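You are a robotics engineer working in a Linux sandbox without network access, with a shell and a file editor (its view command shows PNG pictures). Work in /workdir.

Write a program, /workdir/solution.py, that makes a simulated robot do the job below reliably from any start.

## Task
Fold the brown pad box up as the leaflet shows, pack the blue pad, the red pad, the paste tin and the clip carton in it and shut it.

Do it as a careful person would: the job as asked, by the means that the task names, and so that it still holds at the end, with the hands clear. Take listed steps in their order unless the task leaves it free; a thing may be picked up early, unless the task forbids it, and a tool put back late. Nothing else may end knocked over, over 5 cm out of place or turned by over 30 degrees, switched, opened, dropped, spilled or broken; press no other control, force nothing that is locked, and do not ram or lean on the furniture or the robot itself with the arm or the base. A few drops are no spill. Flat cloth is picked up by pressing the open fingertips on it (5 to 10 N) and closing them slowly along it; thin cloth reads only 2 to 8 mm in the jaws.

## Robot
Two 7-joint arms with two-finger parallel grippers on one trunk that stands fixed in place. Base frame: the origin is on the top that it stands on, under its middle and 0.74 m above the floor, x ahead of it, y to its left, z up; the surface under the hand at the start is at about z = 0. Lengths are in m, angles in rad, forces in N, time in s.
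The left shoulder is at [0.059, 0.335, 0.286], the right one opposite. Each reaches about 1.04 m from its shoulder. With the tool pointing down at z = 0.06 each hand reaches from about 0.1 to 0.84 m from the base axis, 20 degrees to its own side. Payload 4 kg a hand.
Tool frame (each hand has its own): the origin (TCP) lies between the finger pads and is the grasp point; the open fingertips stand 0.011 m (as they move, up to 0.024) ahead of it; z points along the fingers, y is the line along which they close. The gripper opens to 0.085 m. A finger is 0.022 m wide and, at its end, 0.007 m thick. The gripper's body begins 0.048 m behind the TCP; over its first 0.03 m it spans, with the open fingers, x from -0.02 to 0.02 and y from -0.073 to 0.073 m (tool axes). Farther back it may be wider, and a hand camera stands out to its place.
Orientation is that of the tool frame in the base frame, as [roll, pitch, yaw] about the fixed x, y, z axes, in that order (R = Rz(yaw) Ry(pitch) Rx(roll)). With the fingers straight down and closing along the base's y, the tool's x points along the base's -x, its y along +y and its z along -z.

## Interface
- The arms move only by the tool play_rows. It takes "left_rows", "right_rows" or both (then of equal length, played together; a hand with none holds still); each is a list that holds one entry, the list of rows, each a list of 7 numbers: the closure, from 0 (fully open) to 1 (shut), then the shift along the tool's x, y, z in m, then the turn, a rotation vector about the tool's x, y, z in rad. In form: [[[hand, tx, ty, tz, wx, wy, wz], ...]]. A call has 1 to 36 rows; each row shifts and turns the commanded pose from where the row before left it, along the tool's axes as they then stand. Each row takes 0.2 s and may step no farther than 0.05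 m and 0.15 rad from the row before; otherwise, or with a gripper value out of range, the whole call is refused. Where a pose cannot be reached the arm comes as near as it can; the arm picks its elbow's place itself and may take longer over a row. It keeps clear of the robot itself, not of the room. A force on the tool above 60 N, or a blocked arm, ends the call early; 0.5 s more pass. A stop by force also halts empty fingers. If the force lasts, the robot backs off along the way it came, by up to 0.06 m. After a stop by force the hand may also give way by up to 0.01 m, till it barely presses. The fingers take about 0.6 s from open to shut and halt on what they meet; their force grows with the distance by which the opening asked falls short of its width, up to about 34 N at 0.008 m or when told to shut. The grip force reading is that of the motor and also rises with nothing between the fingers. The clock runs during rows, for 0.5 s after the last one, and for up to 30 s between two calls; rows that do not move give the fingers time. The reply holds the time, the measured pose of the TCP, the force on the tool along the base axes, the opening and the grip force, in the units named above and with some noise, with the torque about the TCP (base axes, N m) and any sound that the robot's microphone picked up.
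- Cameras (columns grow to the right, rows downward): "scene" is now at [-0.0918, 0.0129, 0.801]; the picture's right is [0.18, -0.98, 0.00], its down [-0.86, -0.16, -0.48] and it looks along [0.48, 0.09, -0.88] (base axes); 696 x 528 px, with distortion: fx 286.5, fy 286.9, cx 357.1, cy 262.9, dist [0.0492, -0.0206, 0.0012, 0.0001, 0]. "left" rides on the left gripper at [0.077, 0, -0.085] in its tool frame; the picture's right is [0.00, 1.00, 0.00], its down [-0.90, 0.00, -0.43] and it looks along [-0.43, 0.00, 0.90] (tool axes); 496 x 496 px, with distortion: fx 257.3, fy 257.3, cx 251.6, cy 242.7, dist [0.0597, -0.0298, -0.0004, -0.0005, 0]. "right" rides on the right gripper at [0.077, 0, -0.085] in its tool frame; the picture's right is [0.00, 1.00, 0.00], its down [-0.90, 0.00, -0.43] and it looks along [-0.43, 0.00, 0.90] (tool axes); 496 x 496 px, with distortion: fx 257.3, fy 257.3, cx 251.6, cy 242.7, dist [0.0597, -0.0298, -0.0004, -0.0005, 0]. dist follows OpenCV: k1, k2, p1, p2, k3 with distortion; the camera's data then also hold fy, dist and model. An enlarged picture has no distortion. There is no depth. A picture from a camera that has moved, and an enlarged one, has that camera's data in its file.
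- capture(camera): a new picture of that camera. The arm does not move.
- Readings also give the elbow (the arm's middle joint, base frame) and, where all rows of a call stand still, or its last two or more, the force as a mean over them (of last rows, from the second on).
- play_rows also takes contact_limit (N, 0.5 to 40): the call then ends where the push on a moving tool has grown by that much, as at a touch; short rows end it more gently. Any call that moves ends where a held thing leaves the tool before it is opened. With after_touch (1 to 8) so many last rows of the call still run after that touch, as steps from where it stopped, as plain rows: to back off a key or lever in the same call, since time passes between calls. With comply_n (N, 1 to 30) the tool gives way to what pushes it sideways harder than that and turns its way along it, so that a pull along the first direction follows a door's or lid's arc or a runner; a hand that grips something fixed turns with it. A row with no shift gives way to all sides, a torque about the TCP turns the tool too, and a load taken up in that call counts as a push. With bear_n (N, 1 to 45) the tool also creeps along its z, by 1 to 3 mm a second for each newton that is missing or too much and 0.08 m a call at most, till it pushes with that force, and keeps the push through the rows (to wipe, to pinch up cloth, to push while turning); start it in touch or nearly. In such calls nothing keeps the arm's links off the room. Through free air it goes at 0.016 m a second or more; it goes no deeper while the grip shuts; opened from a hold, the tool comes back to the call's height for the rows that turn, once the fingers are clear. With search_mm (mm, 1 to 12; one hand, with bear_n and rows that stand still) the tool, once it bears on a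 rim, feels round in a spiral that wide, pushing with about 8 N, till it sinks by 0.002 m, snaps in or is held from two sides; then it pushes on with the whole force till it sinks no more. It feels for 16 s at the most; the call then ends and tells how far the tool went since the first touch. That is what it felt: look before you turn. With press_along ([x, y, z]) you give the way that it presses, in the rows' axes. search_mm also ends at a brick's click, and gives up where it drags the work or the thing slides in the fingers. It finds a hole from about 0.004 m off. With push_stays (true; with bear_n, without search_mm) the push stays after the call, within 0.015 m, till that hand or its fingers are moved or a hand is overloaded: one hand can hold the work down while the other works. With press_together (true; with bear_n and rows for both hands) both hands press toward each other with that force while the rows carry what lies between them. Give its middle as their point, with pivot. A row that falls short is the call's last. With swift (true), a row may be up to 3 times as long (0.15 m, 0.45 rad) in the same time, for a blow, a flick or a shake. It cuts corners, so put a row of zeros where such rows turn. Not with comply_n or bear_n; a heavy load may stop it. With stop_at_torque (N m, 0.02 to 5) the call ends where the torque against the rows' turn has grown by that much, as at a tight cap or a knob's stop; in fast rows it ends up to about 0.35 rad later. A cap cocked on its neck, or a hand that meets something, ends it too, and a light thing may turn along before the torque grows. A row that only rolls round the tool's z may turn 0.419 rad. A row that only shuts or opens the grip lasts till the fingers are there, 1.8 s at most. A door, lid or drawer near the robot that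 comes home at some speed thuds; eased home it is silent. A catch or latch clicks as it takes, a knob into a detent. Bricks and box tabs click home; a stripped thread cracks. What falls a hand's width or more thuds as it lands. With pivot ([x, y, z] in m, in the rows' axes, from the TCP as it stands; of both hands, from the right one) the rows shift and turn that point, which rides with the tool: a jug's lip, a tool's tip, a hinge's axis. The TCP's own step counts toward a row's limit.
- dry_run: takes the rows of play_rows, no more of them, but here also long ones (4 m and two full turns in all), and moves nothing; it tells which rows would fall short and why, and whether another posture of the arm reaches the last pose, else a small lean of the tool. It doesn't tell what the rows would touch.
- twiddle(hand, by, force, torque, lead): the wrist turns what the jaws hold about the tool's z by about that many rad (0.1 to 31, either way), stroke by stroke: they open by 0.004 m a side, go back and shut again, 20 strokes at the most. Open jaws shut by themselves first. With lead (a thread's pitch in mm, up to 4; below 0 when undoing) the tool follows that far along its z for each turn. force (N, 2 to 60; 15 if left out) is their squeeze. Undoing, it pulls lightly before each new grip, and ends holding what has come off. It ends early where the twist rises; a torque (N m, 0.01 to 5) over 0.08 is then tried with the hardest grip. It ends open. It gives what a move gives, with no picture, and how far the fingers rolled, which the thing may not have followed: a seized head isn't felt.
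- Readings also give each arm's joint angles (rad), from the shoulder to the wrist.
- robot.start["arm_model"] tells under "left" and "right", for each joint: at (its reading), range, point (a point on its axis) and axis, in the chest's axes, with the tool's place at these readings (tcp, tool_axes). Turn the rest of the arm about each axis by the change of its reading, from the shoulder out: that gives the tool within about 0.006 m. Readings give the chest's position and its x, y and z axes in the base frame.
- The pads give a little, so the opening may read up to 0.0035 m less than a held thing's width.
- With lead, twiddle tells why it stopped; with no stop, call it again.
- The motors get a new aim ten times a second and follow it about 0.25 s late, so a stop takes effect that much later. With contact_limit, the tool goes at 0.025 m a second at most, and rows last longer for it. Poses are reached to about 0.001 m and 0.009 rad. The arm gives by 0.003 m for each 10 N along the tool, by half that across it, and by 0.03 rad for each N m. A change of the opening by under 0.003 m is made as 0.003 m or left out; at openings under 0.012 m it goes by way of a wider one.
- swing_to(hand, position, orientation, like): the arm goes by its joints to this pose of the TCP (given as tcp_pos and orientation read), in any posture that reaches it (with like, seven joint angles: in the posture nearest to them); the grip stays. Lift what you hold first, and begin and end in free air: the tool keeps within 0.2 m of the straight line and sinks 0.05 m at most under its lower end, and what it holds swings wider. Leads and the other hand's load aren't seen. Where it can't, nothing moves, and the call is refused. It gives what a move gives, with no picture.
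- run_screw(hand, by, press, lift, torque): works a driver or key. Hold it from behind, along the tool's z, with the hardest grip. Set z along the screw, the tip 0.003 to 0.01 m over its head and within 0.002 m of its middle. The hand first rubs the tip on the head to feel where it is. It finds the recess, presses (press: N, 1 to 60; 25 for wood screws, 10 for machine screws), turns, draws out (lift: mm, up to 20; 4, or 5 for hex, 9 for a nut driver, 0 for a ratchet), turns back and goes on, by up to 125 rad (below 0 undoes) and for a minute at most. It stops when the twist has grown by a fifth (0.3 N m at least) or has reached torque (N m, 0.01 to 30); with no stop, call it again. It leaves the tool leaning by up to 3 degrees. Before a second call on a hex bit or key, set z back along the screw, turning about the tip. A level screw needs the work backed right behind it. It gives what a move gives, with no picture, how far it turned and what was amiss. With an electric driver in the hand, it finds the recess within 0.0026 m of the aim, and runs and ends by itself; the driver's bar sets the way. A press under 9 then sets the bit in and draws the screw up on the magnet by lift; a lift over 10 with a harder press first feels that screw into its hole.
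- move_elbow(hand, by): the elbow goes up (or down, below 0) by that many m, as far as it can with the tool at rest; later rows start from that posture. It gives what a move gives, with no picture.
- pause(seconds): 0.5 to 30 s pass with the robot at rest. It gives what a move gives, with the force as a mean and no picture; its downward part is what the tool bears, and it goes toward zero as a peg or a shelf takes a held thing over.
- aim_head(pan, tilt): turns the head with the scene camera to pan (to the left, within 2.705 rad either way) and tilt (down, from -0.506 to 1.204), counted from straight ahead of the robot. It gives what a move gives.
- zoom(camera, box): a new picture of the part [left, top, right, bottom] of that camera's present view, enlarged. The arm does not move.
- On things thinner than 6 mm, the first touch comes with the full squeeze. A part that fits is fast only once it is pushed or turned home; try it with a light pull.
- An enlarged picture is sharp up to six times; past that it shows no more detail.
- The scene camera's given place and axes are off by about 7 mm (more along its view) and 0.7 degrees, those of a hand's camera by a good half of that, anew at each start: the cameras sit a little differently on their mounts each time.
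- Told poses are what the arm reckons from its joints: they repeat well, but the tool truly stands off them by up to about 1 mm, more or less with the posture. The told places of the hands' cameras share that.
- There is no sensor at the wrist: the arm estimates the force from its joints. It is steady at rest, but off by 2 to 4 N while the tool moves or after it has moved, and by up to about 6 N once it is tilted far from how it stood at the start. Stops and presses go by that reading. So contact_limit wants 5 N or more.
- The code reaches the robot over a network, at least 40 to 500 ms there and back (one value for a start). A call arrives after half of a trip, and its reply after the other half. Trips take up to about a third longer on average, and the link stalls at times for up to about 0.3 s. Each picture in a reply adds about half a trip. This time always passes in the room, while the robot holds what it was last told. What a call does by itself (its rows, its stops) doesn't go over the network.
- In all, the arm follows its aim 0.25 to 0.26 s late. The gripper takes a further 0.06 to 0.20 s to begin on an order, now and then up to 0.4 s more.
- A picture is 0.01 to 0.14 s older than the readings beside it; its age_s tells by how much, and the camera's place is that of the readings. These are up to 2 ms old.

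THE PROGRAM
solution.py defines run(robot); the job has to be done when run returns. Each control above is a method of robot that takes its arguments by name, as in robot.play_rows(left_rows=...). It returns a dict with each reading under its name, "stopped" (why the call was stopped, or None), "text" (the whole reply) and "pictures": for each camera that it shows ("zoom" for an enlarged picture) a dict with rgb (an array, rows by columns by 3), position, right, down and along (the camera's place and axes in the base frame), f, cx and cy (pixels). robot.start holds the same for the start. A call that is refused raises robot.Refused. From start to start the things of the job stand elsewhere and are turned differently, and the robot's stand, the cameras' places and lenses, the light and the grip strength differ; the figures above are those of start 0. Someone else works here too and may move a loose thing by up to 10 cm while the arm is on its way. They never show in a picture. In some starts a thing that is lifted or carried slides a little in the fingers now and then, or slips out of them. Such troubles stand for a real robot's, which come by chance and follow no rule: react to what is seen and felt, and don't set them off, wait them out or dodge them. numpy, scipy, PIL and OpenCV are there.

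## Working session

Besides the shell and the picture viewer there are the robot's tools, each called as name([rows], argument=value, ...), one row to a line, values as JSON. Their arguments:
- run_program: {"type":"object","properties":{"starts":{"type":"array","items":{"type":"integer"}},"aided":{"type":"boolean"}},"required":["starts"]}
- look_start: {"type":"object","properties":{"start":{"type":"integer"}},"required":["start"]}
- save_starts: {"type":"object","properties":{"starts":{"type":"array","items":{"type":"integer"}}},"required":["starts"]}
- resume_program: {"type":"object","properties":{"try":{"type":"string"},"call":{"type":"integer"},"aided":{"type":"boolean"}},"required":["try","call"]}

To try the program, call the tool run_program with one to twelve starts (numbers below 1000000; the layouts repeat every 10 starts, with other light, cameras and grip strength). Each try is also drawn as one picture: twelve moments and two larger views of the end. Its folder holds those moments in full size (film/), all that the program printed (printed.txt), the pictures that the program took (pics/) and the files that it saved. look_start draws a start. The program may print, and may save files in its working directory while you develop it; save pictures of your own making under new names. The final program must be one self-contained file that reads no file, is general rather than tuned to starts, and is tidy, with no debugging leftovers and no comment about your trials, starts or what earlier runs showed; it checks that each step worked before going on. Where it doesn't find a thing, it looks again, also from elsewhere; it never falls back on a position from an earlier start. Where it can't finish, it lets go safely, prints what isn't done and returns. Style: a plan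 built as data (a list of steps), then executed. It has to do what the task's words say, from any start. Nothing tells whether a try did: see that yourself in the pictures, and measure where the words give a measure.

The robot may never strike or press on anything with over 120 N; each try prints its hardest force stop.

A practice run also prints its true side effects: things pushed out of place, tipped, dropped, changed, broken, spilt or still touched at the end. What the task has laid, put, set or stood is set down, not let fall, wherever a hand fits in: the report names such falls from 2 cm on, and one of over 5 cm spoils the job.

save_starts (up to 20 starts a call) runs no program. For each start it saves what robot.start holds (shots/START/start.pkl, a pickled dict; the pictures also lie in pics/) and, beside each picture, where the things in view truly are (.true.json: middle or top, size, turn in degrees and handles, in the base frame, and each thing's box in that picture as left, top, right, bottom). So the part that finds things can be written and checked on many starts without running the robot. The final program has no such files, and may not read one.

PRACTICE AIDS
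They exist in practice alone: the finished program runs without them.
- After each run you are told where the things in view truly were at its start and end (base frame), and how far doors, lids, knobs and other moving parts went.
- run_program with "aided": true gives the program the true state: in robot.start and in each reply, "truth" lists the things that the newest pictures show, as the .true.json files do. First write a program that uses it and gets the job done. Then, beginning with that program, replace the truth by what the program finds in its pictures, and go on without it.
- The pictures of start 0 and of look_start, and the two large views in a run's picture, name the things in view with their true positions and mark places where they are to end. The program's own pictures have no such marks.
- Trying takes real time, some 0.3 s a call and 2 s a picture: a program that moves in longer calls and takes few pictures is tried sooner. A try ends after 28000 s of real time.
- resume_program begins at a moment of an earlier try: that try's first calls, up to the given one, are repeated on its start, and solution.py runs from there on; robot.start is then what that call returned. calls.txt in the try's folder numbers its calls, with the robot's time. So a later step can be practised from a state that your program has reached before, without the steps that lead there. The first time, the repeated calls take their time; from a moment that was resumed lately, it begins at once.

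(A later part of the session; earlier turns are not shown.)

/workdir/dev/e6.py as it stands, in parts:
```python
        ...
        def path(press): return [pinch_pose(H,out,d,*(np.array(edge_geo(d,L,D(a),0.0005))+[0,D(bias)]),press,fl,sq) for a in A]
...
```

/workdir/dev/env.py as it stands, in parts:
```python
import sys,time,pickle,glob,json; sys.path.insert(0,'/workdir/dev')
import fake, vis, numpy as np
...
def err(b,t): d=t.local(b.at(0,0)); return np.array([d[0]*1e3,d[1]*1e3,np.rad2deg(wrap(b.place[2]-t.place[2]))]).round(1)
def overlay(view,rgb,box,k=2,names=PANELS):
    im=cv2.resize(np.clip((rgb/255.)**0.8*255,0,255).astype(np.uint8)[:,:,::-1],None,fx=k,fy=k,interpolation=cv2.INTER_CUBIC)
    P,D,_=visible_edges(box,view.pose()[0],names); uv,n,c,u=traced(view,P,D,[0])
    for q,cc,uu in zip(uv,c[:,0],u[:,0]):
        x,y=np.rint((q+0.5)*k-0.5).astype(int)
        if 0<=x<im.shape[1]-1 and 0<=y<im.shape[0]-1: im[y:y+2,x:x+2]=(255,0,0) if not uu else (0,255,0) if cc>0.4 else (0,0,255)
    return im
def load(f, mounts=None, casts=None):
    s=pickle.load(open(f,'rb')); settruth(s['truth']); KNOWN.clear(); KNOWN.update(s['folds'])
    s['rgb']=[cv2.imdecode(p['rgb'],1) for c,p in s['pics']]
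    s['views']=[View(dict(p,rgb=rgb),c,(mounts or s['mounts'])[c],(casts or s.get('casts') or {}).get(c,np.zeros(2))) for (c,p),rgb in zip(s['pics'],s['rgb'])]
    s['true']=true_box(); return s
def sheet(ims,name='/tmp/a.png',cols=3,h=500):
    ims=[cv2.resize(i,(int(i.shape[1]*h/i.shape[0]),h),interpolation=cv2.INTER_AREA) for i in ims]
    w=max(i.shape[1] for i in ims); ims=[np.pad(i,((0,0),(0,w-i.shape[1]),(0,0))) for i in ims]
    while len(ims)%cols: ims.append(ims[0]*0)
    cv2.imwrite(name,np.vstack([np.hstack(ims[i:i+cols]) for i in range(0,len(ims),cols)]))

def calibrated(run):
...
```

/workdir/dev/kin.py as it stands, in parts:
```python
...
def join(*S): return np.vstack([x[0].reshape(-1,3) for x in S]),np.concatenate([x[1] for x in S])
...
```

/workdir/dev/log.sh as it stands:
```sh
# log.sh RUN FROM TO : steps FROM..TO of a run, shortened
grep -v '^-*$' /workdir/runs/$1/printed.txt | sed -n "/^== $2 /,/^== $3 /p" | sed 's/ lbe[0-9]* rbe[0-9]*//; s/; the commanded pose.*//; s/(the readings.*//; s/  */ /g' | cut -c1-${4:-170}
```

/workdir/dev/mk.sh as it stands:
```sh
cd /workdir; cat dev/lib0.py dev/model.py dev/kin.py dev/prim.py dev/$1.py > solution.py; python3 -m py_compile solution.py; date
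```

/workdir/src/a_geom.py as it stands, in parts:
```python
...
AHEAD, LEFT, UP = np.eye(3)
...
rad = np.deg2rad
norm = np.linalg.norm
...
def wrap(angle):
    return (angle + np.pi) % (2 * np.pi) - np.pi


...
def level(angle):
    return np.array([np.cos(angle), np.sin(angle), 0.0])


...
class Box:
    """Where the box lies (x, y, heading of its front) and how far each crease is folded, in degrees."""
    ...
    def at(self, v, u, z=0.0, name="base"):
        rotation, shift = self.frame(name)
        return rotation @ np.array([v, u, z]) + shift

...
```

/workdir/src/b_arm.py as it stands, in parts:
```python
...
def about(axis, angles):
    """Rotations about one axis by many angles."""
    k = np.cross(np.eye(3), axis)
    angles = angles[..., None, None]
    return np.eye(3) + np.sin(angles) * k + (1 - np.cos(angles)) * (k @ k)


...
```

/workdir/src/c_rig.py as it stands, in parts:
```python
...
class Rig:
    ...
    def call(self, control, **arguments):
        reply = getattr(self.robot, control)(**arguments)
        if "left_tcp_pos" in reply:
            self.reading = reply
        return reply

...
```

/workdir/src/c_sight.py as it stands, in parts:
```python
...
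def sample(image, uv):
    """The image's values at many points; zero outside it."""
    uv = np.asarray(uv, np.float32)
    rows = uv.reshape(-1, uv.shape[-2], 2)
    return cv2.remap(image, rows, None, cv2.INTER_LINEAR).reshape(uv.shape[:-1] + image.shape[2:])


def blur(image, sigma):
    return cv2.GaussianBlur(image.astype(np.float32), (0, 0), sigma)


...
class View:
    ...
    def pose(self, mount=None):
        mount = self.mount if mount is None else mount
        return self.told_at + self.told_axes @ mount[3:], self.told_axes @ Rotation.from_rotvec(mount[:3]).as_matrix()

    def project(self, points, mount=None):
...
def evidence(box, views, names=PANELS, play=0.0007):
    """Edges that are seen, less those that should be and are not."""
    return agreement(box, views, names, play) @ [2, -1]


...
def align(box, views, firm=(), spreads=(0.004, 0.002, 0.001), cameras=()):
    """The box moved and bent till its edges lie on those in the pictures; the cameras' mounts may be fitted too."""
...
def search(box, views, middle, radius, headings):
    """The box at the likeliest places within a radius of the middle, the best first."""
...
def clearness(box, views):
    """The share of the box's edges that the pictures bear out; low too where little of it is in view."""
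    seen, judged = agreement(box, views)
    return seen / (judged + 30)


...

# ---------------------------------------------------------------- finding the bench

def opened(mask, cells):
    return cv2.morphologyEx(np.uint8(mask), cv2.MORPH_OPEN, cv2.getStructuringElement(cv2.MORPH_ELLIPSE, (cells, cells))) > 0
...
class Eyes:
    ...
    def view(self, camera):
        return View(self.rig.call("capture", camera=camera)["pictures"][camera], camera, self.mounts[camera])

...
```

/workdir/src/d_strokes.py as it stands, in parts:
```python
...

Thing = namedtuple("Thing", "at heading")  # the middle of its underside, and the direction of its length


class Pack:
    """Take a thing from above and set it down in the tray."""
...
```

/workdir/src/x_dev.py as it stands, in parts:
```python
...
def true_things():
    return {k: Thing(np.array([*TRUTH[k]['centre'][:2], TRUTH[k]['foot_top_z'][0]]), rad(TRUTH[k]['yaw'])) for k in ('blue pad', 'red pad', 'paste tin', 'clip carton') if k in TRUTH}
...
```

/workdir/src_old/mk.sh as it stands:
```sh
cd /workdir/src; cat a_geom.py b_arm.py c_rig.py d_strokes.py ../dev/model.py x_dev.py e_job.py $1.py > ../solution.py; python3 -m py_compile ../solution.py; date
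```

```bash
cd /workdir; python3 - <<'E'
p='src/c_sight.py'; s=open(p).read()
s=s.replace('''
# ---------------------------------------------------------------- finding the bench
''','''# ---------------------------------------------------------------- finding the things by their colours

Thing = namedtuple("Thing", "at heading")  # the middle of its underside, and the direction of its length


def patch(corners, z, inside, round_about):
    """Points in and just round a level, doubly symmetric outline at a height, with their weights."""
    sides = ConvexHull([(a * x, b * y) for x, y in corners for a in (1, -1) for b in (1, -1)]).equations
    points = np.array(list(itertools.product(np.arange(-19.5, 20) * 0.003, np.arange(-9.5, 10) * 0.003)))
    points += np.random.default_rng(0).uniform(-0.001, 0.001, points.shape)
    outside = (points @ sides[:, :2].T + sides[:, 2]).max(1)
    rows = np.column_stack([points, np.full(len(points), z), np.where(outside < 0, inside, round_about * (outside < 0.005))])
    return rows[rows[:, 3] != 0]


def pad_looks(colour):
    """A pad is a coloured plate with a plain lining on it; it may also lie face down."""
    plate, lining = [(0.049, 0.007), (0.036, 0.02), (0.017, 0.0225)], [(0.0365, 0), (0.034, 0.013), (0.015, 0.018)]
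    return [[(colour, np.vstack([patch(plate, 0.005, 1, -1), patch(lining, 0.018, -1, 0)]) * [1, 1, 1, 1 / 150]),
             ("plain", patch(lining, 0.018, 1 / 250, -0.5 / 250))], [(colour, patch(plate, 0.018, 1 / 450, -1 / 450))]]


DISC = [0.022 * level(a)[:2] for a in np.linspace(0, np.pi / 2, 6)]
LOOKS = {  # for each way that a thing may lie: (colour, weighted points), all of which have to fit
    "blue pad": pad_looks("blue"), "red pad": pad_looks("red"),
    "paste tin": [[("orange", patch(DISC, 0.022, 1 / 165, -1 / 165))]],
    "clip carton": [[("blue", patch([(0.03, 0.008)], 0.022, 1 / 85, -1 / 85)),
                     ("plain", np.vstack([patch([(0.035, 0.018)], 0.022, 1 / 170, -0.5 / 170), patch([(0.03, 0.008)], 0.022, -1 / 170, 0)]))]],
}


def likeness(look, view, places, thinning=1):
    """How well a thing fits the picture at each (x, y, height, heading), up to about 1."""
    parts = []
    for colour, rows in look:
        points = rows[::thinning, :3] @ np.swapaxes(about(UP, places[:, 3]), 1, 2) + places[:, None, :3]
        parts.append(np.clip(sample(view.colours[colour], view.project(points)) @ rows[::thinning, 3] * thinning, 0, None))
    return np.prod(parts, 0) ** (1 / len(parts))


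def recognise(name, view, middle, radius, floors):
    """(likeness, thing) for the best fit within a radius of the middle, standing at one of these heights."""
    ticks = np.arange(-radius - 0.05, radius + 0.05, 0.005)
    ground = np.stack(np.meshgrid(middle[0] + ticks, middle[1] + ticks, [floors[0] + 0.015], indexing="ij"), -1)[:, :, 0]
    dense = blur(sample(view.colours[LOOKS[name][0][0][0]], view.project(ground)), 4)
    peaks = (dense == ndimage.maximum_filter(dense, 7)) & (dense > 0.02)
    found = [(0.0, Thing(middle, 0.0))]
    for seed, look in itertools.product(ground[peaks][np.argsort(np.abs(dense[peaks] - 0.25))[:6]], LOOKS[name]):
        def best(place, step, count, angles, thinning):
            ticks = np.arange(-count, count + 1) * step
            trials = place + np.array(list(itertools.product(ticks, ticks, [0], angles)))
            scores = likeness(look, view, trials, thinning)
            return scores.max(), trials[scores.argmax()]

        score, rough = best(np.array([*seed[:2], floors[0], 0]), 0.0065, 6, np.arange(9) * np.pi / 9, 5)
        for floor in floors if score > 0.2 else ():
            eye = view.pose()[0]
            place = rough + np.append((eye - rough[:3]) * (floor - rough[2]) / (eye[2] - rough[2]), 0)
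            for step in (0.003, 0.0015, 0.0006):
                score, place = best(place, step, 2, np.arange(-2, 3) * step * 35, 1)
            found.append((score * (norm(place[:2] - middle[:2]) < radius), Thing(place[:3], place[3])))
    return max(found, key=lambda pair: pair[0])


# ---------------------------------------------------------------- finding the bench
''')
open(p,'w').write(s)
p='src/d_strokes.py'; s=open(p).read()
s=s.replace('''Thing = namedtuple("Thing", "at heading")  # the middle of its underside, and the direction of its length


''','')
open(p,'w').write(s)
E
cat > /tmp/v9.py <<'E'
import sys; sys.path.insert(0,'/workdir/dev')
from env import *
seen=set()
for f in sorted(glob.glob('/workdir/runs/*/snap_*round.pkl'))[::-1]:
    n=f.split('start')[1][:2]
    if n in seen or int(n)%2!=int(sys.argv[1]): continue
    seen.add(n); s=load(f); V=s['views']; t0=time.time(); t=s['true']
    tr=search(Box((0,0,0)),V,np.zeros(3),0.6,rad(np.arange(0,360,3)))
    fits=[align(b,V,(),(0.006,0.004,0.002)) for b in tr[:6]]
    print(n,[(err(b,t).tolist(),int(evidence(b,V,play=0.003))) for b in fits[:1]+[fits[-1]]],'%.2f'%clearness(fits[0],V),'%.0fs'%(time.time()-t0))
    T=true_things()
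    for name in LOOKS:
        t0=time.time(); r=[recognise(name,v,np.zeros(3),0.7,[0.012]) for v in V]
        print('   ',name,' '.join('%.2f/%.0f'%(a,norm(b.at-T[name].at)*1e3) for a,b in r),'%.0fs'%(time.time()-t0))
    s=load(f.replace('0012_round','0015_board'))
    print('   zoom',' '.join('%.2f/%.0f/%.0f'%(a,norm(b.at-T[name].at)*1e3,np.rad2deg(wrap(2*(b.heading-T[name].heading))/2)) for name in LOOKS for a,b in [recognise(name,s['views'][-1],T[name].at,0.3,[0.012])]))
E
(OMP_NUM_THREADS=1 python3 /tmp/v9.py 0 > /tmp/o1 2>&1 &  OMP_NUM_THREADS=1 python3 /tmp/v9.py 1 > /tmp/o2 2>&1; wait); cat /tmp/o1 /tmp/o2 | cut -c1-200
```

```text
16 [([10.3, 6.9, 0.1], 231), ([9.3, 6.8, -179.3], -168)] 0.48 3s
    blue pad 0.88/10 0.68/9 0.31/1023 0.34/423 0.77/16 0.56/15 5s
    red pad 0.79/10 0.51/9 0.00/424 0.00/424 0.65/16 0.40/16 1s
    paste tin 0.84/11 0.82/10 0.00/364 0.00/364 0.82/11 0.83/13 0s
    clip carton 0.67/7 0.43/202 0.37/357 0.40/359 0.66/14 0.44/214 3s
   zoom 0.88/11/2 0.86/11/1 0.85/10/78 0.85/11/-0
18 [([-52.4, -497.9, -97.3], -285), ([-60.2, -641.8, 99.9], -80)] 0.25 2s
    blue pad 0.36/388 0.79/21 0.29/394 0.82/15 0.73/7 0.70/10 4s
    red pad 0.00/301 0.73/19 0.00/301 0.76/17 0.66/9 0.60/10 2s
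    paste tin 0.00/251 0.72/19 0.00/251 0.75/17 0.73/9 0.73/13 0s
    clip carton 0.73/24 0.86/16 0.35/253 0.39/212 0.90/12 0.86/8 2s
   zoom 0.83/14/3 0.81/12/2 0.81/15/-37 0.96/12/-0
14 [([-1.5, -0.9, -0.0], 542), ([-1.2, -0.4, 179.9], 7)] 0.60 3s
    blue pad 0.94/9 0.88/5 0.46/923 0.54/1091 0.90/10 0.80/3 6s
    red pad 0.89/9 0.76/4 0.00/428 0.00/428 0.81/9 0.70/3 1s
    paste tin 0.87/9 0.88/4 0.00/368 0.00/368 0.89/11 0.87/6 0s
    clip carton 0.88/8 0.82/5 0.46/750 0.46/851 0.86/8 0.81/3 3s
Traceback (most recent call last):
  File "/tmp/v9.py", line 15, in <module>
    s=load(f.replace('0012_round','0015_board'))
  File "/workdir/dev/env.py", line 16, in load
    s=pickle.load(open(f,'rb')); settruth(s['truth']); KNOWN.clear(); KNOWN.update(s['folds'])
                  ~~~~^^^^^^^^
FileNotFoundError: [Errno 2] No such file or directory: '/workdir/runs/046_start14/snap_0015_board.pkl'
17 [([-1.2, 0.0, -0.2], 645), ([-2.4, -421.1, -90.7], -53)] 0.68 3s
    blue pad 0.37/216 0.79/5 0.39/404 0.76/3 0.61/2 0.55/5 5s
    red pad 0.00/297 0.79/5 0.00/297 0.80/4 0.66/1 0.58/4 1s
    paste tin 0.82/8 0.83/5 0.00/246 0.87/6 0.87/3 0.84/2 0s
    clip carton 0.87/6 0.77/5 0.39/287 0.86/5 0.82/3 0.78/4 2s
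   zoom 0.86/1/-0 0.86/1/1 0.86/1/-45 0.93/1/0
15 [([-1.3, 4.2, 0.1], 306), ([12.1, 321.1, -5.8], -15)] 0.50 3s
    blue pad 0.35/272 0.77/11 0.35/365 0.77/6 0.62/7 0.54/10 6s
    red pad 0.00/268 0.60/11 0.00/268 0.65/5 0.51/7 0.43/9 1s
    paste tin 0.00/226 0.85/11 0.00/226 0.86/5 0.86/8 0.87/11 0s
    clip carton 0.85/10 0.74/11 0.40/268 0.82/5 0.79/8 0.72/10 2s
   zoom 0.87/10/0 0.83/11/0 0.88/11/-1 0.87/10/0
13 [([1.6, -0.8, 0.5], 722), ([-101.1, 3.2, 179.1], 33)] 0.72 3s
    blue pad 0.42/384 0.70/4 0.43/999 0.73/2 0.55/990 0.47/5 6s
    red pad 0.00/286 0.60/4 0.00/286 0.65/2 0.49/2 0.33/4 1s
    paste tin 0.62/2 0.88/4 0.00/232 0.87/3 0.88/5 0.86/5 0s
    clip carton 0.89/5 0.81/4 0.43/148 0.88/3 0.83/2 0.76/3 2s
   zoom 0.87/5/-0 0.84/6/0 0.90/6/24 0.91/5/1
```

```bash
cd /workdir; cat > /tmp/v10.py <<'E'
import sys; sys.path.insert(0,'/workdir/dev')
from env import *
seen=set()
for f in sorted(glob.glob('/workdir/runs/*/snap_*round.pkl'))[::-1]:
    n=f.split('start')[1][:2]
    if n in seen or int(n)%2!=int(sys.argv[1]): continue
    seen.add(n); s=load(f); V=s['views']; t0=time.time(); t=s['true']; out=[]
    for v in V:
        tr=search(Box((0,0,0)),[v],np.zeros(3),0.55,rad(np.arange(0,360,3)))
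        fits=[align(b,[v]) for b in tr[:4]]; b=max(fits,key=lambda b:evidence(b,[v]))
        e=err(b,t); out.append('%d/%.2f/%.0f,%.0f'%(evidence(b,[v]),clearness(b,[v]),norm(e[:2]),e[2]))
    print(n,'  '.join(out),'%.0fs'%(time.time()-t0))
    if n=='18': sheet([overlay(v,r,t,1) for v,r in zip(V,s['rgb'])][3:5],cols=2,h=528)
E
(OMP_NUM_THREADS=1 python3 /tmp/v10.py 0 > /tmp/o1 2>&1 &  OMP_NUM_THREADS=1 python3 /tmp/v10.py 1 > /tmp/o2 2>&1; wait); cat /tmp/o1 /tmp/o2 | cut -c1-200
```

```text
16 23/0.48/197,71  171/0.74/9,0  -10/0.39/442,-94  162/0.74/15,0  143/0.70/15,0  136/0.69/11,0 9s
18 16/0.46/82,89  72/0.60/14,-1  89/0.68/15,-0  45/0.54/18,1  43/0.53/5,0  46/0.54/11,0 10s
14 56/0.58/333,-179  177/0.78/6,0  -55/0.30/240,84  188/0.80/7,0  175/0.77/5,0  156/0.73/3,0 10s
17 2/0.41/106,179  87/0.66/6,0  113/0.68/4,0  94/0.64/3,0  86/0.63/3,-0  76/0.62/1,-0 9s
15 18/0.46/319,176  110/0.72/8,0  121/0.74/6,-0  114/0.71/7,0  101/0.68/9,0  106/0.70/10,0 11s
13 88/0.70/5,1  137/0.73/4,1  117/0.72/2,1  128/0.72/2,1  97/0.66/2,1  116/0.69/3,1 10s
```

View /tmp/a.png

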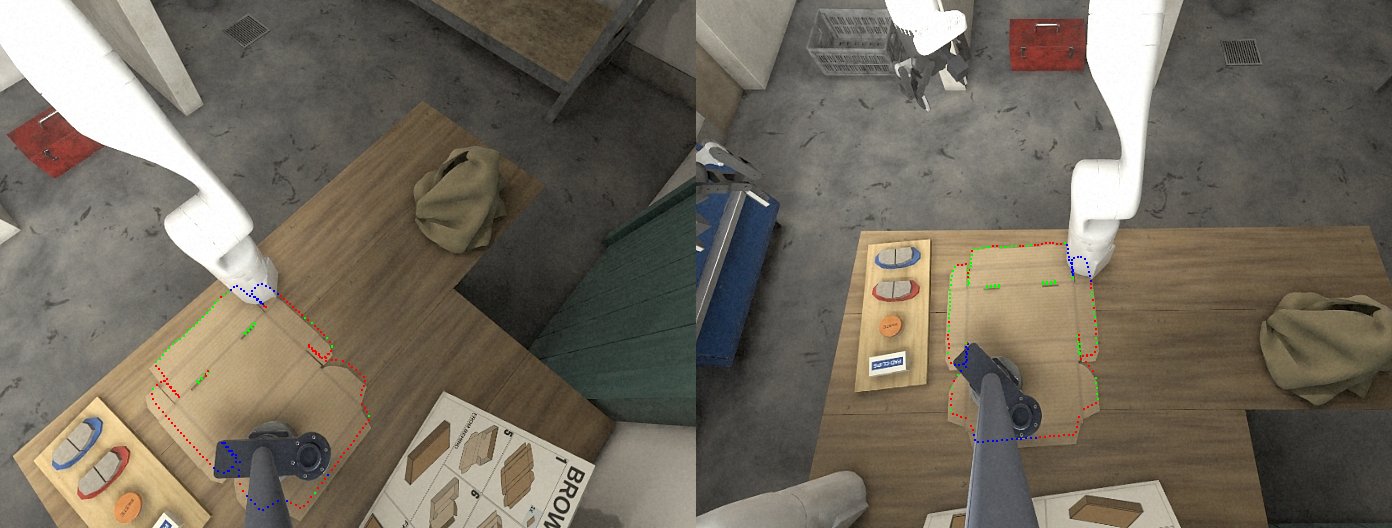

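```bash
cd /workdir; cat > /tmp/v11.py <<'E'
import sys; sys.path.insert(0,'/workdir/dev')
from env import *
for run in sys.argv[1:]:
    m,casts=calibrated(run); print(run)
    for f in sorted(glob.glob(f'/workdir/runs/{run}/snap_*.pkl')):
        tag=f[-9:-4]
        if tag in ('_look','calib','round','board'): continue
        s=load(f,m,casts); name=list(LOOKS)[s['step']-14]; t=true_things()[name]; v=s['views'][0]; t0=time.time()
        floors=[0.012,0.0,0.024] if tag!='_held' else [t.at[2],t.at[2]-0.006,t.at[2]+0.006]
        r=[recognise(name,v,t.at,0.12,[z]) for z in floors]; b=r[0][1]
        print(tag,name,'z%.3f'%t.at[2],['%.2f'%a for a,_ in r],((b.at-t.at)*1e3).round(1),'%.1f'%np.rad2deg(wrap(2*(b.heading-t.heading))/2),'%.1fs'%((time.time()-t0)/3))
    f=[f for f in sorted(glob.glob(f'/workdir/runs/{run}/snap_*look.pkl')) if pickle.load(open(f,'rb'))['step']==17][-1]
    s=load(f,m,casts); T=true_things()
    for v in s['views']:
        print('tray',v.camera,' '.join('%.2f/%.0f'%(a,norm(b.at-T[name].at)*1e3) for name in LOOKS for a,b in [recognise(name,v,s['true'].at(0,0),0.2,[0.003])]))
E
(OMP_NUM_THREADS=1 python3 /tmp/v11.py 052_start13 > /tmp/o1 2>&1 &  OMP_NUM_THREADS=1 python3 /tmp/v11.py 052_start15 052_start16 > /tmp/o2 2>&1; wait); cat /tmp/o1 /tmp/o2 | cut -c1-200
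```

```text
052_start13
thing blue pad z0.012 ['0.71', '0.62', '0.62'] [ 2.  -0.1  0. ] -0.0 0.2s
_near blue pad z0.012 ['0.67', '0.65', '0.59'] [2.6 0.1 0. ] -0.2 0.1s
_held blue pad z0.040 ['0.64', '0.63', '0.54'] [2.5 1.1 0. ] -0.0 0.1s
thing red pad z0.012 ['0.71', '0.62', '0.61'] [ 0.9 -1.   0. ] 0.2 0.1s
_near red pad z0.012 ['0.67', '0.65', '0.57'] [ 0.4 -1.6  0. ] 0.0 0.1s
_held red pad z0.040 ['0.64', '0.64', '0.58'] [ 0.4 -1.   0. ] 0.0 0.2s
thing paste tin z0.012 ['0.90', '0.77', '0.96'] [2.1 0.6 0. ] 59.8 0.0s
_near paste tin z0.012 ['0.90', '0.72', '0.89'] [1.5 0.  0. ] 49.6 0.0s
_held paste tin z0.040 ['0.91', '0.78', '0.94'] [3.6 0.  0. ] 9.6 0.0s
thing clip carton z0.012 ['0.82', '0.80', '0.75'] [0. 0. 0.] -0.2 0.1s
_near clip carton z0.012 ['0.84', '0.72', '0.66'] [-0.4  0.5  0. ] 0.4 0.1s
_held clip carton z0.040 ['0.78', '0.79', '0.72'] [-0.9  0.6  0. ] -1.0 0.2s
tray right 0.36/48 0.00/60 0.63/11 0.58/1
tray left 0.71/2 0.68/2 0.78/4 0.82/1
tray scene 0.71/1 0.86/2 0.83/2 0.42/36
052_start15
thing blue pad z0.012 ['0.68', '0.63', '0.62'] [ 0.5 -1.9  0. ] -1.0 0.3s
_near blue pad z0.012 ['0.67', '0.68', '0.59'] [-0.1 -0.5  0. ] 3.4 0.2s
_held blue pad z0.040 ['0.65', '0.67', '0.65'] [ 47.4 102.9   0. ] -61.6 0.4s
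thing red pad z0.012 ['0.69', '0.63', '0.60'] [ 0.4 -2.   0. ] 0.4 0.2s
_near red pad z0.012 ['0.66', '0.67', '0.56'] [-1.3 -1.4  0. ] 3.5 0.1s
_held red pad z0.040 ['0.64', '0.66', '0.59'] [-0.4 -2.6  0. ] -0.2 0.1s
thing paste tin z0.012 ['0.93', '0.80', '0.93'] [-0.9  0.   0. ] -56.8 0.0s
_near paste tin z0.012 ['0.94', '0.75', '0.86'] [-0.9  0.   0. ] -52.0 0.0s
_held paste tin z0.040 ['0.89', '0.75', '0.94'] [-1.5  0.   0. ] -47.7 0.0s
thing clip carton z0.012 ['0.91', '0.84', '0.85'] [ 0.  -1.5  0. ] 1.2 0.1s
_near clip carton z0.012 ['0.87', '0.74', '0.75'] [ 0.  -0.9  0. ] 0.0 0.2s
_held clip carton z0.040 ['0.78', '0.80', '0.75'] [0. 0. 0.] -1.2 0.1s
tray right 0.26/235 0.50/6 0.51/204 0.53/4
tray left 0.40/241 0.76/3 0.47/189 0.82/1
tray scene 0.42/261 0.83/1 0.00/303 0.72/1
052_start16
thing blue pad z0.012 ['0.71', '0.65', '0.64'] [1.5 0.4 0. ] -0.2 0.1s
_near blue pad z0.012 ['0.69', '0.67', '0.61'] [0. 1. 0.] -3.8 0.1s
_held blue pad z0.041 ['0.64', '0.64', '0.55'] [0.  0.9 0. ] -3.8 0.1s
thing red pad z0.012 ['0.72', '0.63', '0.62'] [ 2.1 -1.   0. ] 0.0 0.2s
_near red pad z0.012 ['0.68', '0.64', '0.57'] [ 2.1 -1.6  0. ] 0.6 0.1s
_held red pad z0.040 ['0.64', '0.63', '0.55'] [ 1.5 -2.5  0. ] 1.2 0.1s
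thing paste tin z0.012 ['0.91', '0.78', '0.94'] [ 0.9 -1.5  0. ] -25.6 0.0s
_near paste tin z0.012 ['0.90', '0.71', '0.81'] [ 2.4 -2.4  0. ] -1.4 0.0s
_held paste tin z0.040 ['0.52', '0.54', '0.45'] [ 5. -8.  0.] 64.5 0.0s
thing clip carton z0.012 ['0.89', '0.84', '0.80'] [ 0.6 -0.9  0. ] 1.4 0.1s
_near clip carton z0.012 ['0.89', '0.77', '0.70'] [ 0.9 -0.6  0. ] 0.8 0.1s
_held clip carton z0.040 ['0.87', '0.75', '0.71'] [ 0.6 -1.5  0. ] 0.2 0.1s
tray right 0.56/19 0.76/4 0.83/4 0.89/1
tray left 0.46/7 0.00/60 0.00/59 0.40/85
tray scene 0.84/1 0.82/2 0.79/2 0.86/0
```

```bash
cd /workdir; sh dev/log.sh 052_start15 14 18 200 | grep -v "^ left\|^ right" | cut -c1-190;  sh dev/log.sh 052_start16 16 17 200 | cut -c1-190; cat > /tmp/v12.py <<'E'
import sys; sys.path.insert(0,'/workdir/dev')
from env import *
ims=[]
for run,k,step in (('052_start15',0,14),('052_start16',2,16)):
    fs=sorted(glob.glob(f'/workdir/runs/{run}/snap_*.pkl')); f=[x for x in fs if 'held' in x][k]; i=fs.index(f)
    s=load(fs[i-1]); ims.append(s['rgb'][0][:,:,::-1])
    s=load(f); ims.append(s['rgb'][0][:,:,::-1]); print(s['truth'][list(LOOKS)[k]], s['reading']['left_tcp_pos'], s['reading']['right_tcp_pos'])
sheet(ims,cols=4,h=380)
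E
python3 /tmp/v12.py
```

```text
== 14 pack the blue pad #592
 grip B26 T47 | lag [0 0 0] F [-1 -1 0] w45 | -0.150 -0.256 -30 t0 #603 856s
 STOP stopped in row 20 (left hand): the held thing left the tool
 over B26 T47 | lag [0 0 0] F [ 1 1 -1] w0 | -0.150 -0.256 -30 t0 #607 866s
 down B26 T47 | lag [0 0 0] F [ 1 -2 0] w0 | -0.150 -0.256 -30 t0 #611 868s
blue pad [0.129 0.189 0.009] 47.0 0
== 15 pack the red pad #616
 grip B26 T47 | lag [0 0 0] F [ 0 -1 0] w45 | -0.150 -0.256 -30 t0 #625 885s
 over B26 T47 | lag [0 0 0] F [ 2 -1 -2] w45 | -0.150 -0.256 -30 t0 #628 892s
 down B26 T47 | lag [0 0 0] F [ 1 0 -1] w45 | -0.150 -0.256 -30 t0 #632 895s
red pad [-0.027 0.054 0.012] 60.0 0
== 16 pack the paste tin #637
 grip B26 T47 | lag [ 0 0 -1] F [ 1 -1 0] w44 | -0.150 -0.256 -30 t0 #646 914s
 STOP stopped in row 13 (left hand): the held thing left the tool
 over B26 T47 | lag [-1 0 0] F [ 2 -1 -1] w0 | -0.150 -0.256 -30 t0 #650 921s
 down B26 T47 | lag [-1 0 0] F [ 1 -1 -1] w0 | -0.150 -0.256 -30 t0 #654 924s
paste tin [0.166 0.253 0.011] 81.0 0
== 17 pack the clip carton #659
 grip B26 T47 | lag [0 0 0] F [ 0 -1 0] w70 | -0.150 -0.256 -30 t0 #669 942s
 over B26 T47 | lag [ 0 0 -1] F [ 0 0 -1] w70 | -0.150 -0.256 -30 t0 #672 952s
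 down B26 T47 | lag [1 0 0] F [ 0 -1 2] w70 | -0.150 -0.256 -30 t0 #676 954s
clip carton [ 0.023 -0.035 0.014] 60.0 0
== 18 shut the lid #681
== 16 pack the paste tin #573
 right 0.1
 grip B23 T45 | lag [0 0 0] F [-1 0 1] w44 | 0.395 -0.209 -44 t0 #581 774s
 over B23 T45 | lag [0 0 0] F [-1 1 -3] w44 | 0.395 -0.209 -44 t0 #584 783s
 down B23 T45 | lag [0 0 0] F [ 0 0 -2] w44 | 0.395 -0.209 -44 t0 #588 786s
paste tin [0.022 0.055 0.014] 96.0 0
== 17 pack the clip carton #593
{'name': 'blue pad', 'centre': [0.317, -0.062, 0.049], 'size': [0.098, 0.045, 0.018], 'yaw': 41.0, 'tilt': 0, 'foot_top_z': [0.04, 0.058]} [0.3161, -0.0622, 0.064] [-0.1906, -0.6022, 0.3209]
{'name': 'paste tin', 'centre': [0.274, 0.239, 0.051], 'size': [0.044, 0.044, 0.022], 'yaw': 95.0, 'tilt': 0, 'foot_top_z': [0.04, 0.062]} [0.4147, 0.4341, 0.3212] [0.2739, 0.2393, 0.0646]
```

View /tmp/a.png

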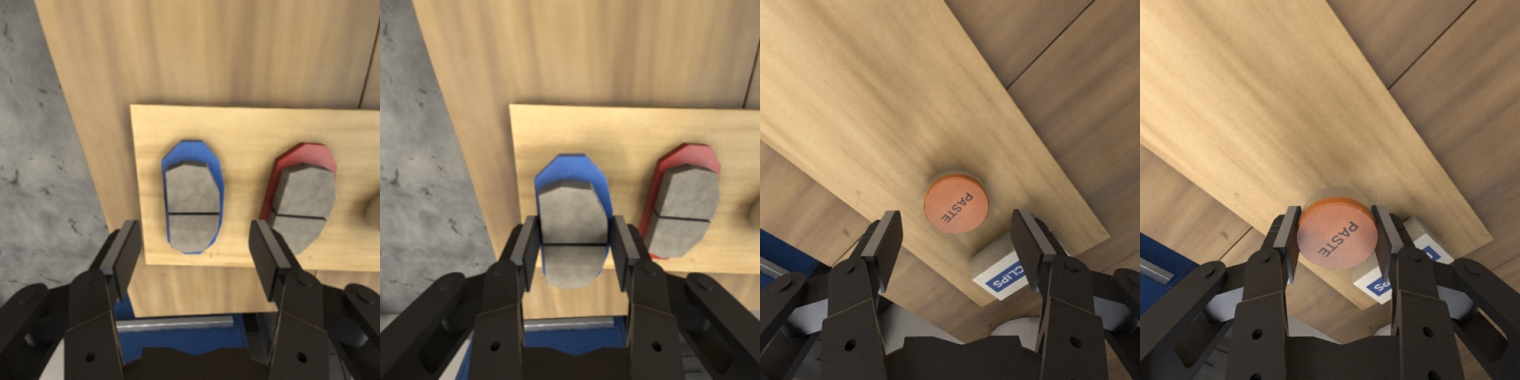

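```bash
cd /workdir && ls src dev && wc -l src/*.py && cat src/mk.sh && cat src/a_geom.py
```

```text
dev:
e1.py
e2.py
e3.py
e4.py
e5.py
e6.py
e7.py
e8.py
e9.py
env.py
fake.py
folds.py
kin.py
ksim.py
lib0.py
log.sh
m.png
maps.py
mk.sh
model.py
mont.py
pano.py
pano2.py
pano3.py
place.py
place2.py
place3.py
place4.py
prim.py
probe.py
scenes.png
search.py
search2.py
t.py
vis.py

src:
a_geom.py
b_arm.py
c_rig.py
c_sight.py
d_strokes.py
e_job.py
m1.py
m2.py
m3.py
m4.py
m5.py
m6.py
mk.sh
x_dev.py
   170 src/a_geom.py
   272 src/b_arm.py
   250 src/c_rig.py
   387 src/c_sight.py
   671 src/d_strokes.py
   324 src/e_job.py
    11 src/m1.py
    12 src/m2.py
     7 src/m3.py
    18 src/m4.py
    16 src/m5.py
    43 src/m6.py
    89 src/x_dev.py
  2270 total
cd /workdir/src; cat a_geom.py b_arm.py c_rig.py c_sight.py d_strokes.py ../dev/model.py x_dev.py e_job.py $1.py > ../solution.py; python3 -m py_compile ../solution.py; date
"""Fold a die-cut mailer box, pack it and shut it with two arms."""
import itertools
import re
from collections import namedtuple

import cv2
import numpy as np
from scipy import fft, ndimage
from scipy.spatial import ConvexHull
from scipy.spatial.transform import Rotation

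# ---------------------------------------------------------------- geometry

AHEAD, LEFT, UP = np.eye(3)
HANDS = ("left", "right")
OTHER = {"left": "right", "right": "left"}
rad = np.deg2rad
norm = np.linalg.norm


class Failed(Exception):
    """A step could not be done."""


class Stuck(Failed):
    """One try at a step went wrong."""


def unit(v):
    v = np.asarray(v, float)
    return v / np.maximum(norm(v, axis=-1, keepdims=True), 1e-12)


def turn(axis, angle):
    return Rotation.from_rotvec(unit(axis) * angle).as_matrix()


def wrap(angle):
    return (angle + np.pi) % (2 * np.pi) - np.pi


def tool_axes(z, x):
    """Orientation with the fingers along z and the camera's side toward x."""
    z = unit(z)
    x = unit(x - z * (x @ z))
    return np.column_stack([x, np.cross(z, x), z])


def leaning(toward, degrees, camera):
    """Fingers down, the wrist tipped toward a level direction."""
    upright = tool_axes(-UP, camera)
    return turn(np.cross(UP, toward), rad(degrees)) @ upright


def level(angle):
    return np.array([np.cos(angle), np.sin(angle), 0.0])


def to_segment(points, a, b):
    along = np.clip((points - a) @ (b - a) / ((b - a) @ (b - a)), 0, 1)
    return norm(points - a - along[..., None] * (b - a), axis=-1)


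def gap(centres, radii, others, other_radii):
    """Smallest gap between each set of spheres (..., n, 3) and some other spheres (m, 3)."""
    if not len(others) or not len(centres):
        return np.full(centres.shape[:-2], 1.0)
    a, b = centres.reshape(-1, 3).astype(np.float32), others.astype(np.float32)
    square = (a * a).sum(1)[:, None] + (b * b).sum(1) - 2 * a @ b.T
    nearest = (np.sqrt(np.maximum(square, 0)) - np.float32(other_radii)).min(1)
    return (nearest.reshape(centres.shape[:-1]) - radii).min(-1)


def fill(outline, step):
    """Points along a convex outline and on a grid inside it."""
    outline = np.asarray(outline, float)
    points = [np.linspace(a, b, int(norm(b - a) / step) + 1, endpoint=False)
              for a, b in zip(outline, np.roll(outline, -1, 0))]
    low, high = outline.min(0), outline.max(0)
    axes = [np.linspace(a, b, int((b - a) / step) + 2)[1:-1] for a, b in zip(low, high)]
    points.append(np.array(list(itertools.product(*axes))).reshape(-1, 2))
    return np.vstack(points)


# ---------------------------------------------------------------- the box
# Flat coordinates of the blank: v toward the front wall, u to the left, from the middle of the base.

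CARD = 0.003
Panel = namedtuple("Panel", "parent hinge out outline")


def strip(v0, u0, v1, u1):
    return [(v0, -u0), (v1, -u1), (v1, u1), (v0, u0)]


def blank_panels():
    panels = {
        "base": Panel(None, (0, 0), (1, 0), strip(-0.064, 0.119, 0.064, 0.119)),
        "front": Panel("base", (0.064, 0), (1, 0), strip(0.064, 0.12, 0.1075, 0.12)),
        "rim": Panel("front", (0.1075, 0), (1, 0), strip(0.1075, 0.116, 0.1137, 0.116)),
        "inner": Panel("rim", (0.1137, 0), (1, 0), strip(0.1137, 0.116, 0.1545, 0.113)),
        "back": Panel("base", (-0.064, 0), (-1, 0), strip(-0.064, 0.119, -0.107, 0.119)),
        "lid": Panel("back", (-0.107, 0), (-1, 0), strip(-0.107, 0.1145, -0.2245, 0.1145)),
        "tuck": Panel("lid", (-0.2245, 0), (-1, 0), strip(-0.2245, 0.109, -0.259, 0.098)),
    }
    for name, s in (("left", 1), ("right", -1)):
        def mirrored(*corners):
            return [(v, s * u) for v, u in corners]
        side = name + " side"
        panels[side] = Panel("base", (0, s * 0.119), (0, s), mirrored(
            (-0.061, 0.119), (0.061, 0.119), (0.061, 0.161), (-0.061, 0.161)))
        panels[name + " front ear"] = Panel(side, (0.061, s * 0.119), (1, 0), mirrored(
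            (0.061, 0.122), (0.116, 0.122), (0.116, 0.15), (0.096, 0.1595), (0.061, 0.1595)))
        panels[name + " back ear"] = Panel(side, (-0.061, s * 0.119), (-1, 0), mirrored(
            (-0.061, 0.122), (-0.1105, 0.122), (-0.1105, 0.15), (-0.09, 0.1595), (-0.061, 0.1595)))
        panels[name + " wing"] = Panel("lid", (-0.1775, s * 0.1145), (0, s), mirrored(
            (-0.112, 0.1145), (-0.217, 0.1145), (-0.2035, 0.149), (-0.151, 0.149), (-0.135, 0.141), (-0.121, 0.1285)))
    return panels


PANELS = blank_panels()
PANEL_POINTS = {name: fill(panel.outline, 0.02) for name, panel in PANELS.items()}


class Box:
    """Where the box lies (x, y, heading of its front) and how far each crease is folded, in degrees."""

    def __init__(self, place, folds=None):
        self.place = np.array(place, float)
        self.folds = dict(dict.fromkeys(PANELS, 0.0), **(folds or {}))

    def moved(self, place):
        return Box(place, self.folds)

    def folded(self, folds):
        return Box(self.place, dict(self.folds, **folds))

    def frame(self, name="base"):
        """Rotation and shift that take a panel's flat coordinates to the robot's base frame."""
        panel = PANELS[name]
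        if panel.parent is None:
            return turn(UP, self.place[2]), np.array([self.place[0], self.place[1], 0.0])
        rotation, shift = self.frame(panel.parent)
        hinge = np.array([*panel.hinge, CARD / 2])
        fold = turn(np.cross([*panel.out, 0], UP), rad(self.folds[name]))
        return rotation @ fold, shift + rotation @ (hinge - fold @ hinge)

    def at(self, v, u, z=0.0, name="base"):
        rotation, shift = self.frame(name)
        return rotation @ np.array([v, u, z]) + shift

    def way(self, v, u, z=0.0, name="base"):
        return self.frame(name)[0] @ np.array([v, u, z], float)

    def local(self, point):
        rotation, shift = self.frame()
        return (point - shift) @ rotation

    def spread(self, name, flat, z=CARD / 2):
        rotation, shift = self.frame(name)
        return np.column_stack([flat, np.full(len(flat), z)]) @ rotation.T + shift

    def points(self, without=()):
        return np.vstack([self.spread(name, flat) for name, flat in PANEL_POINTS.items() if name not in without])

    def standing(self, without=()):
        points = self.points(without)
        return points[points[:, 2] > 0.008]
```

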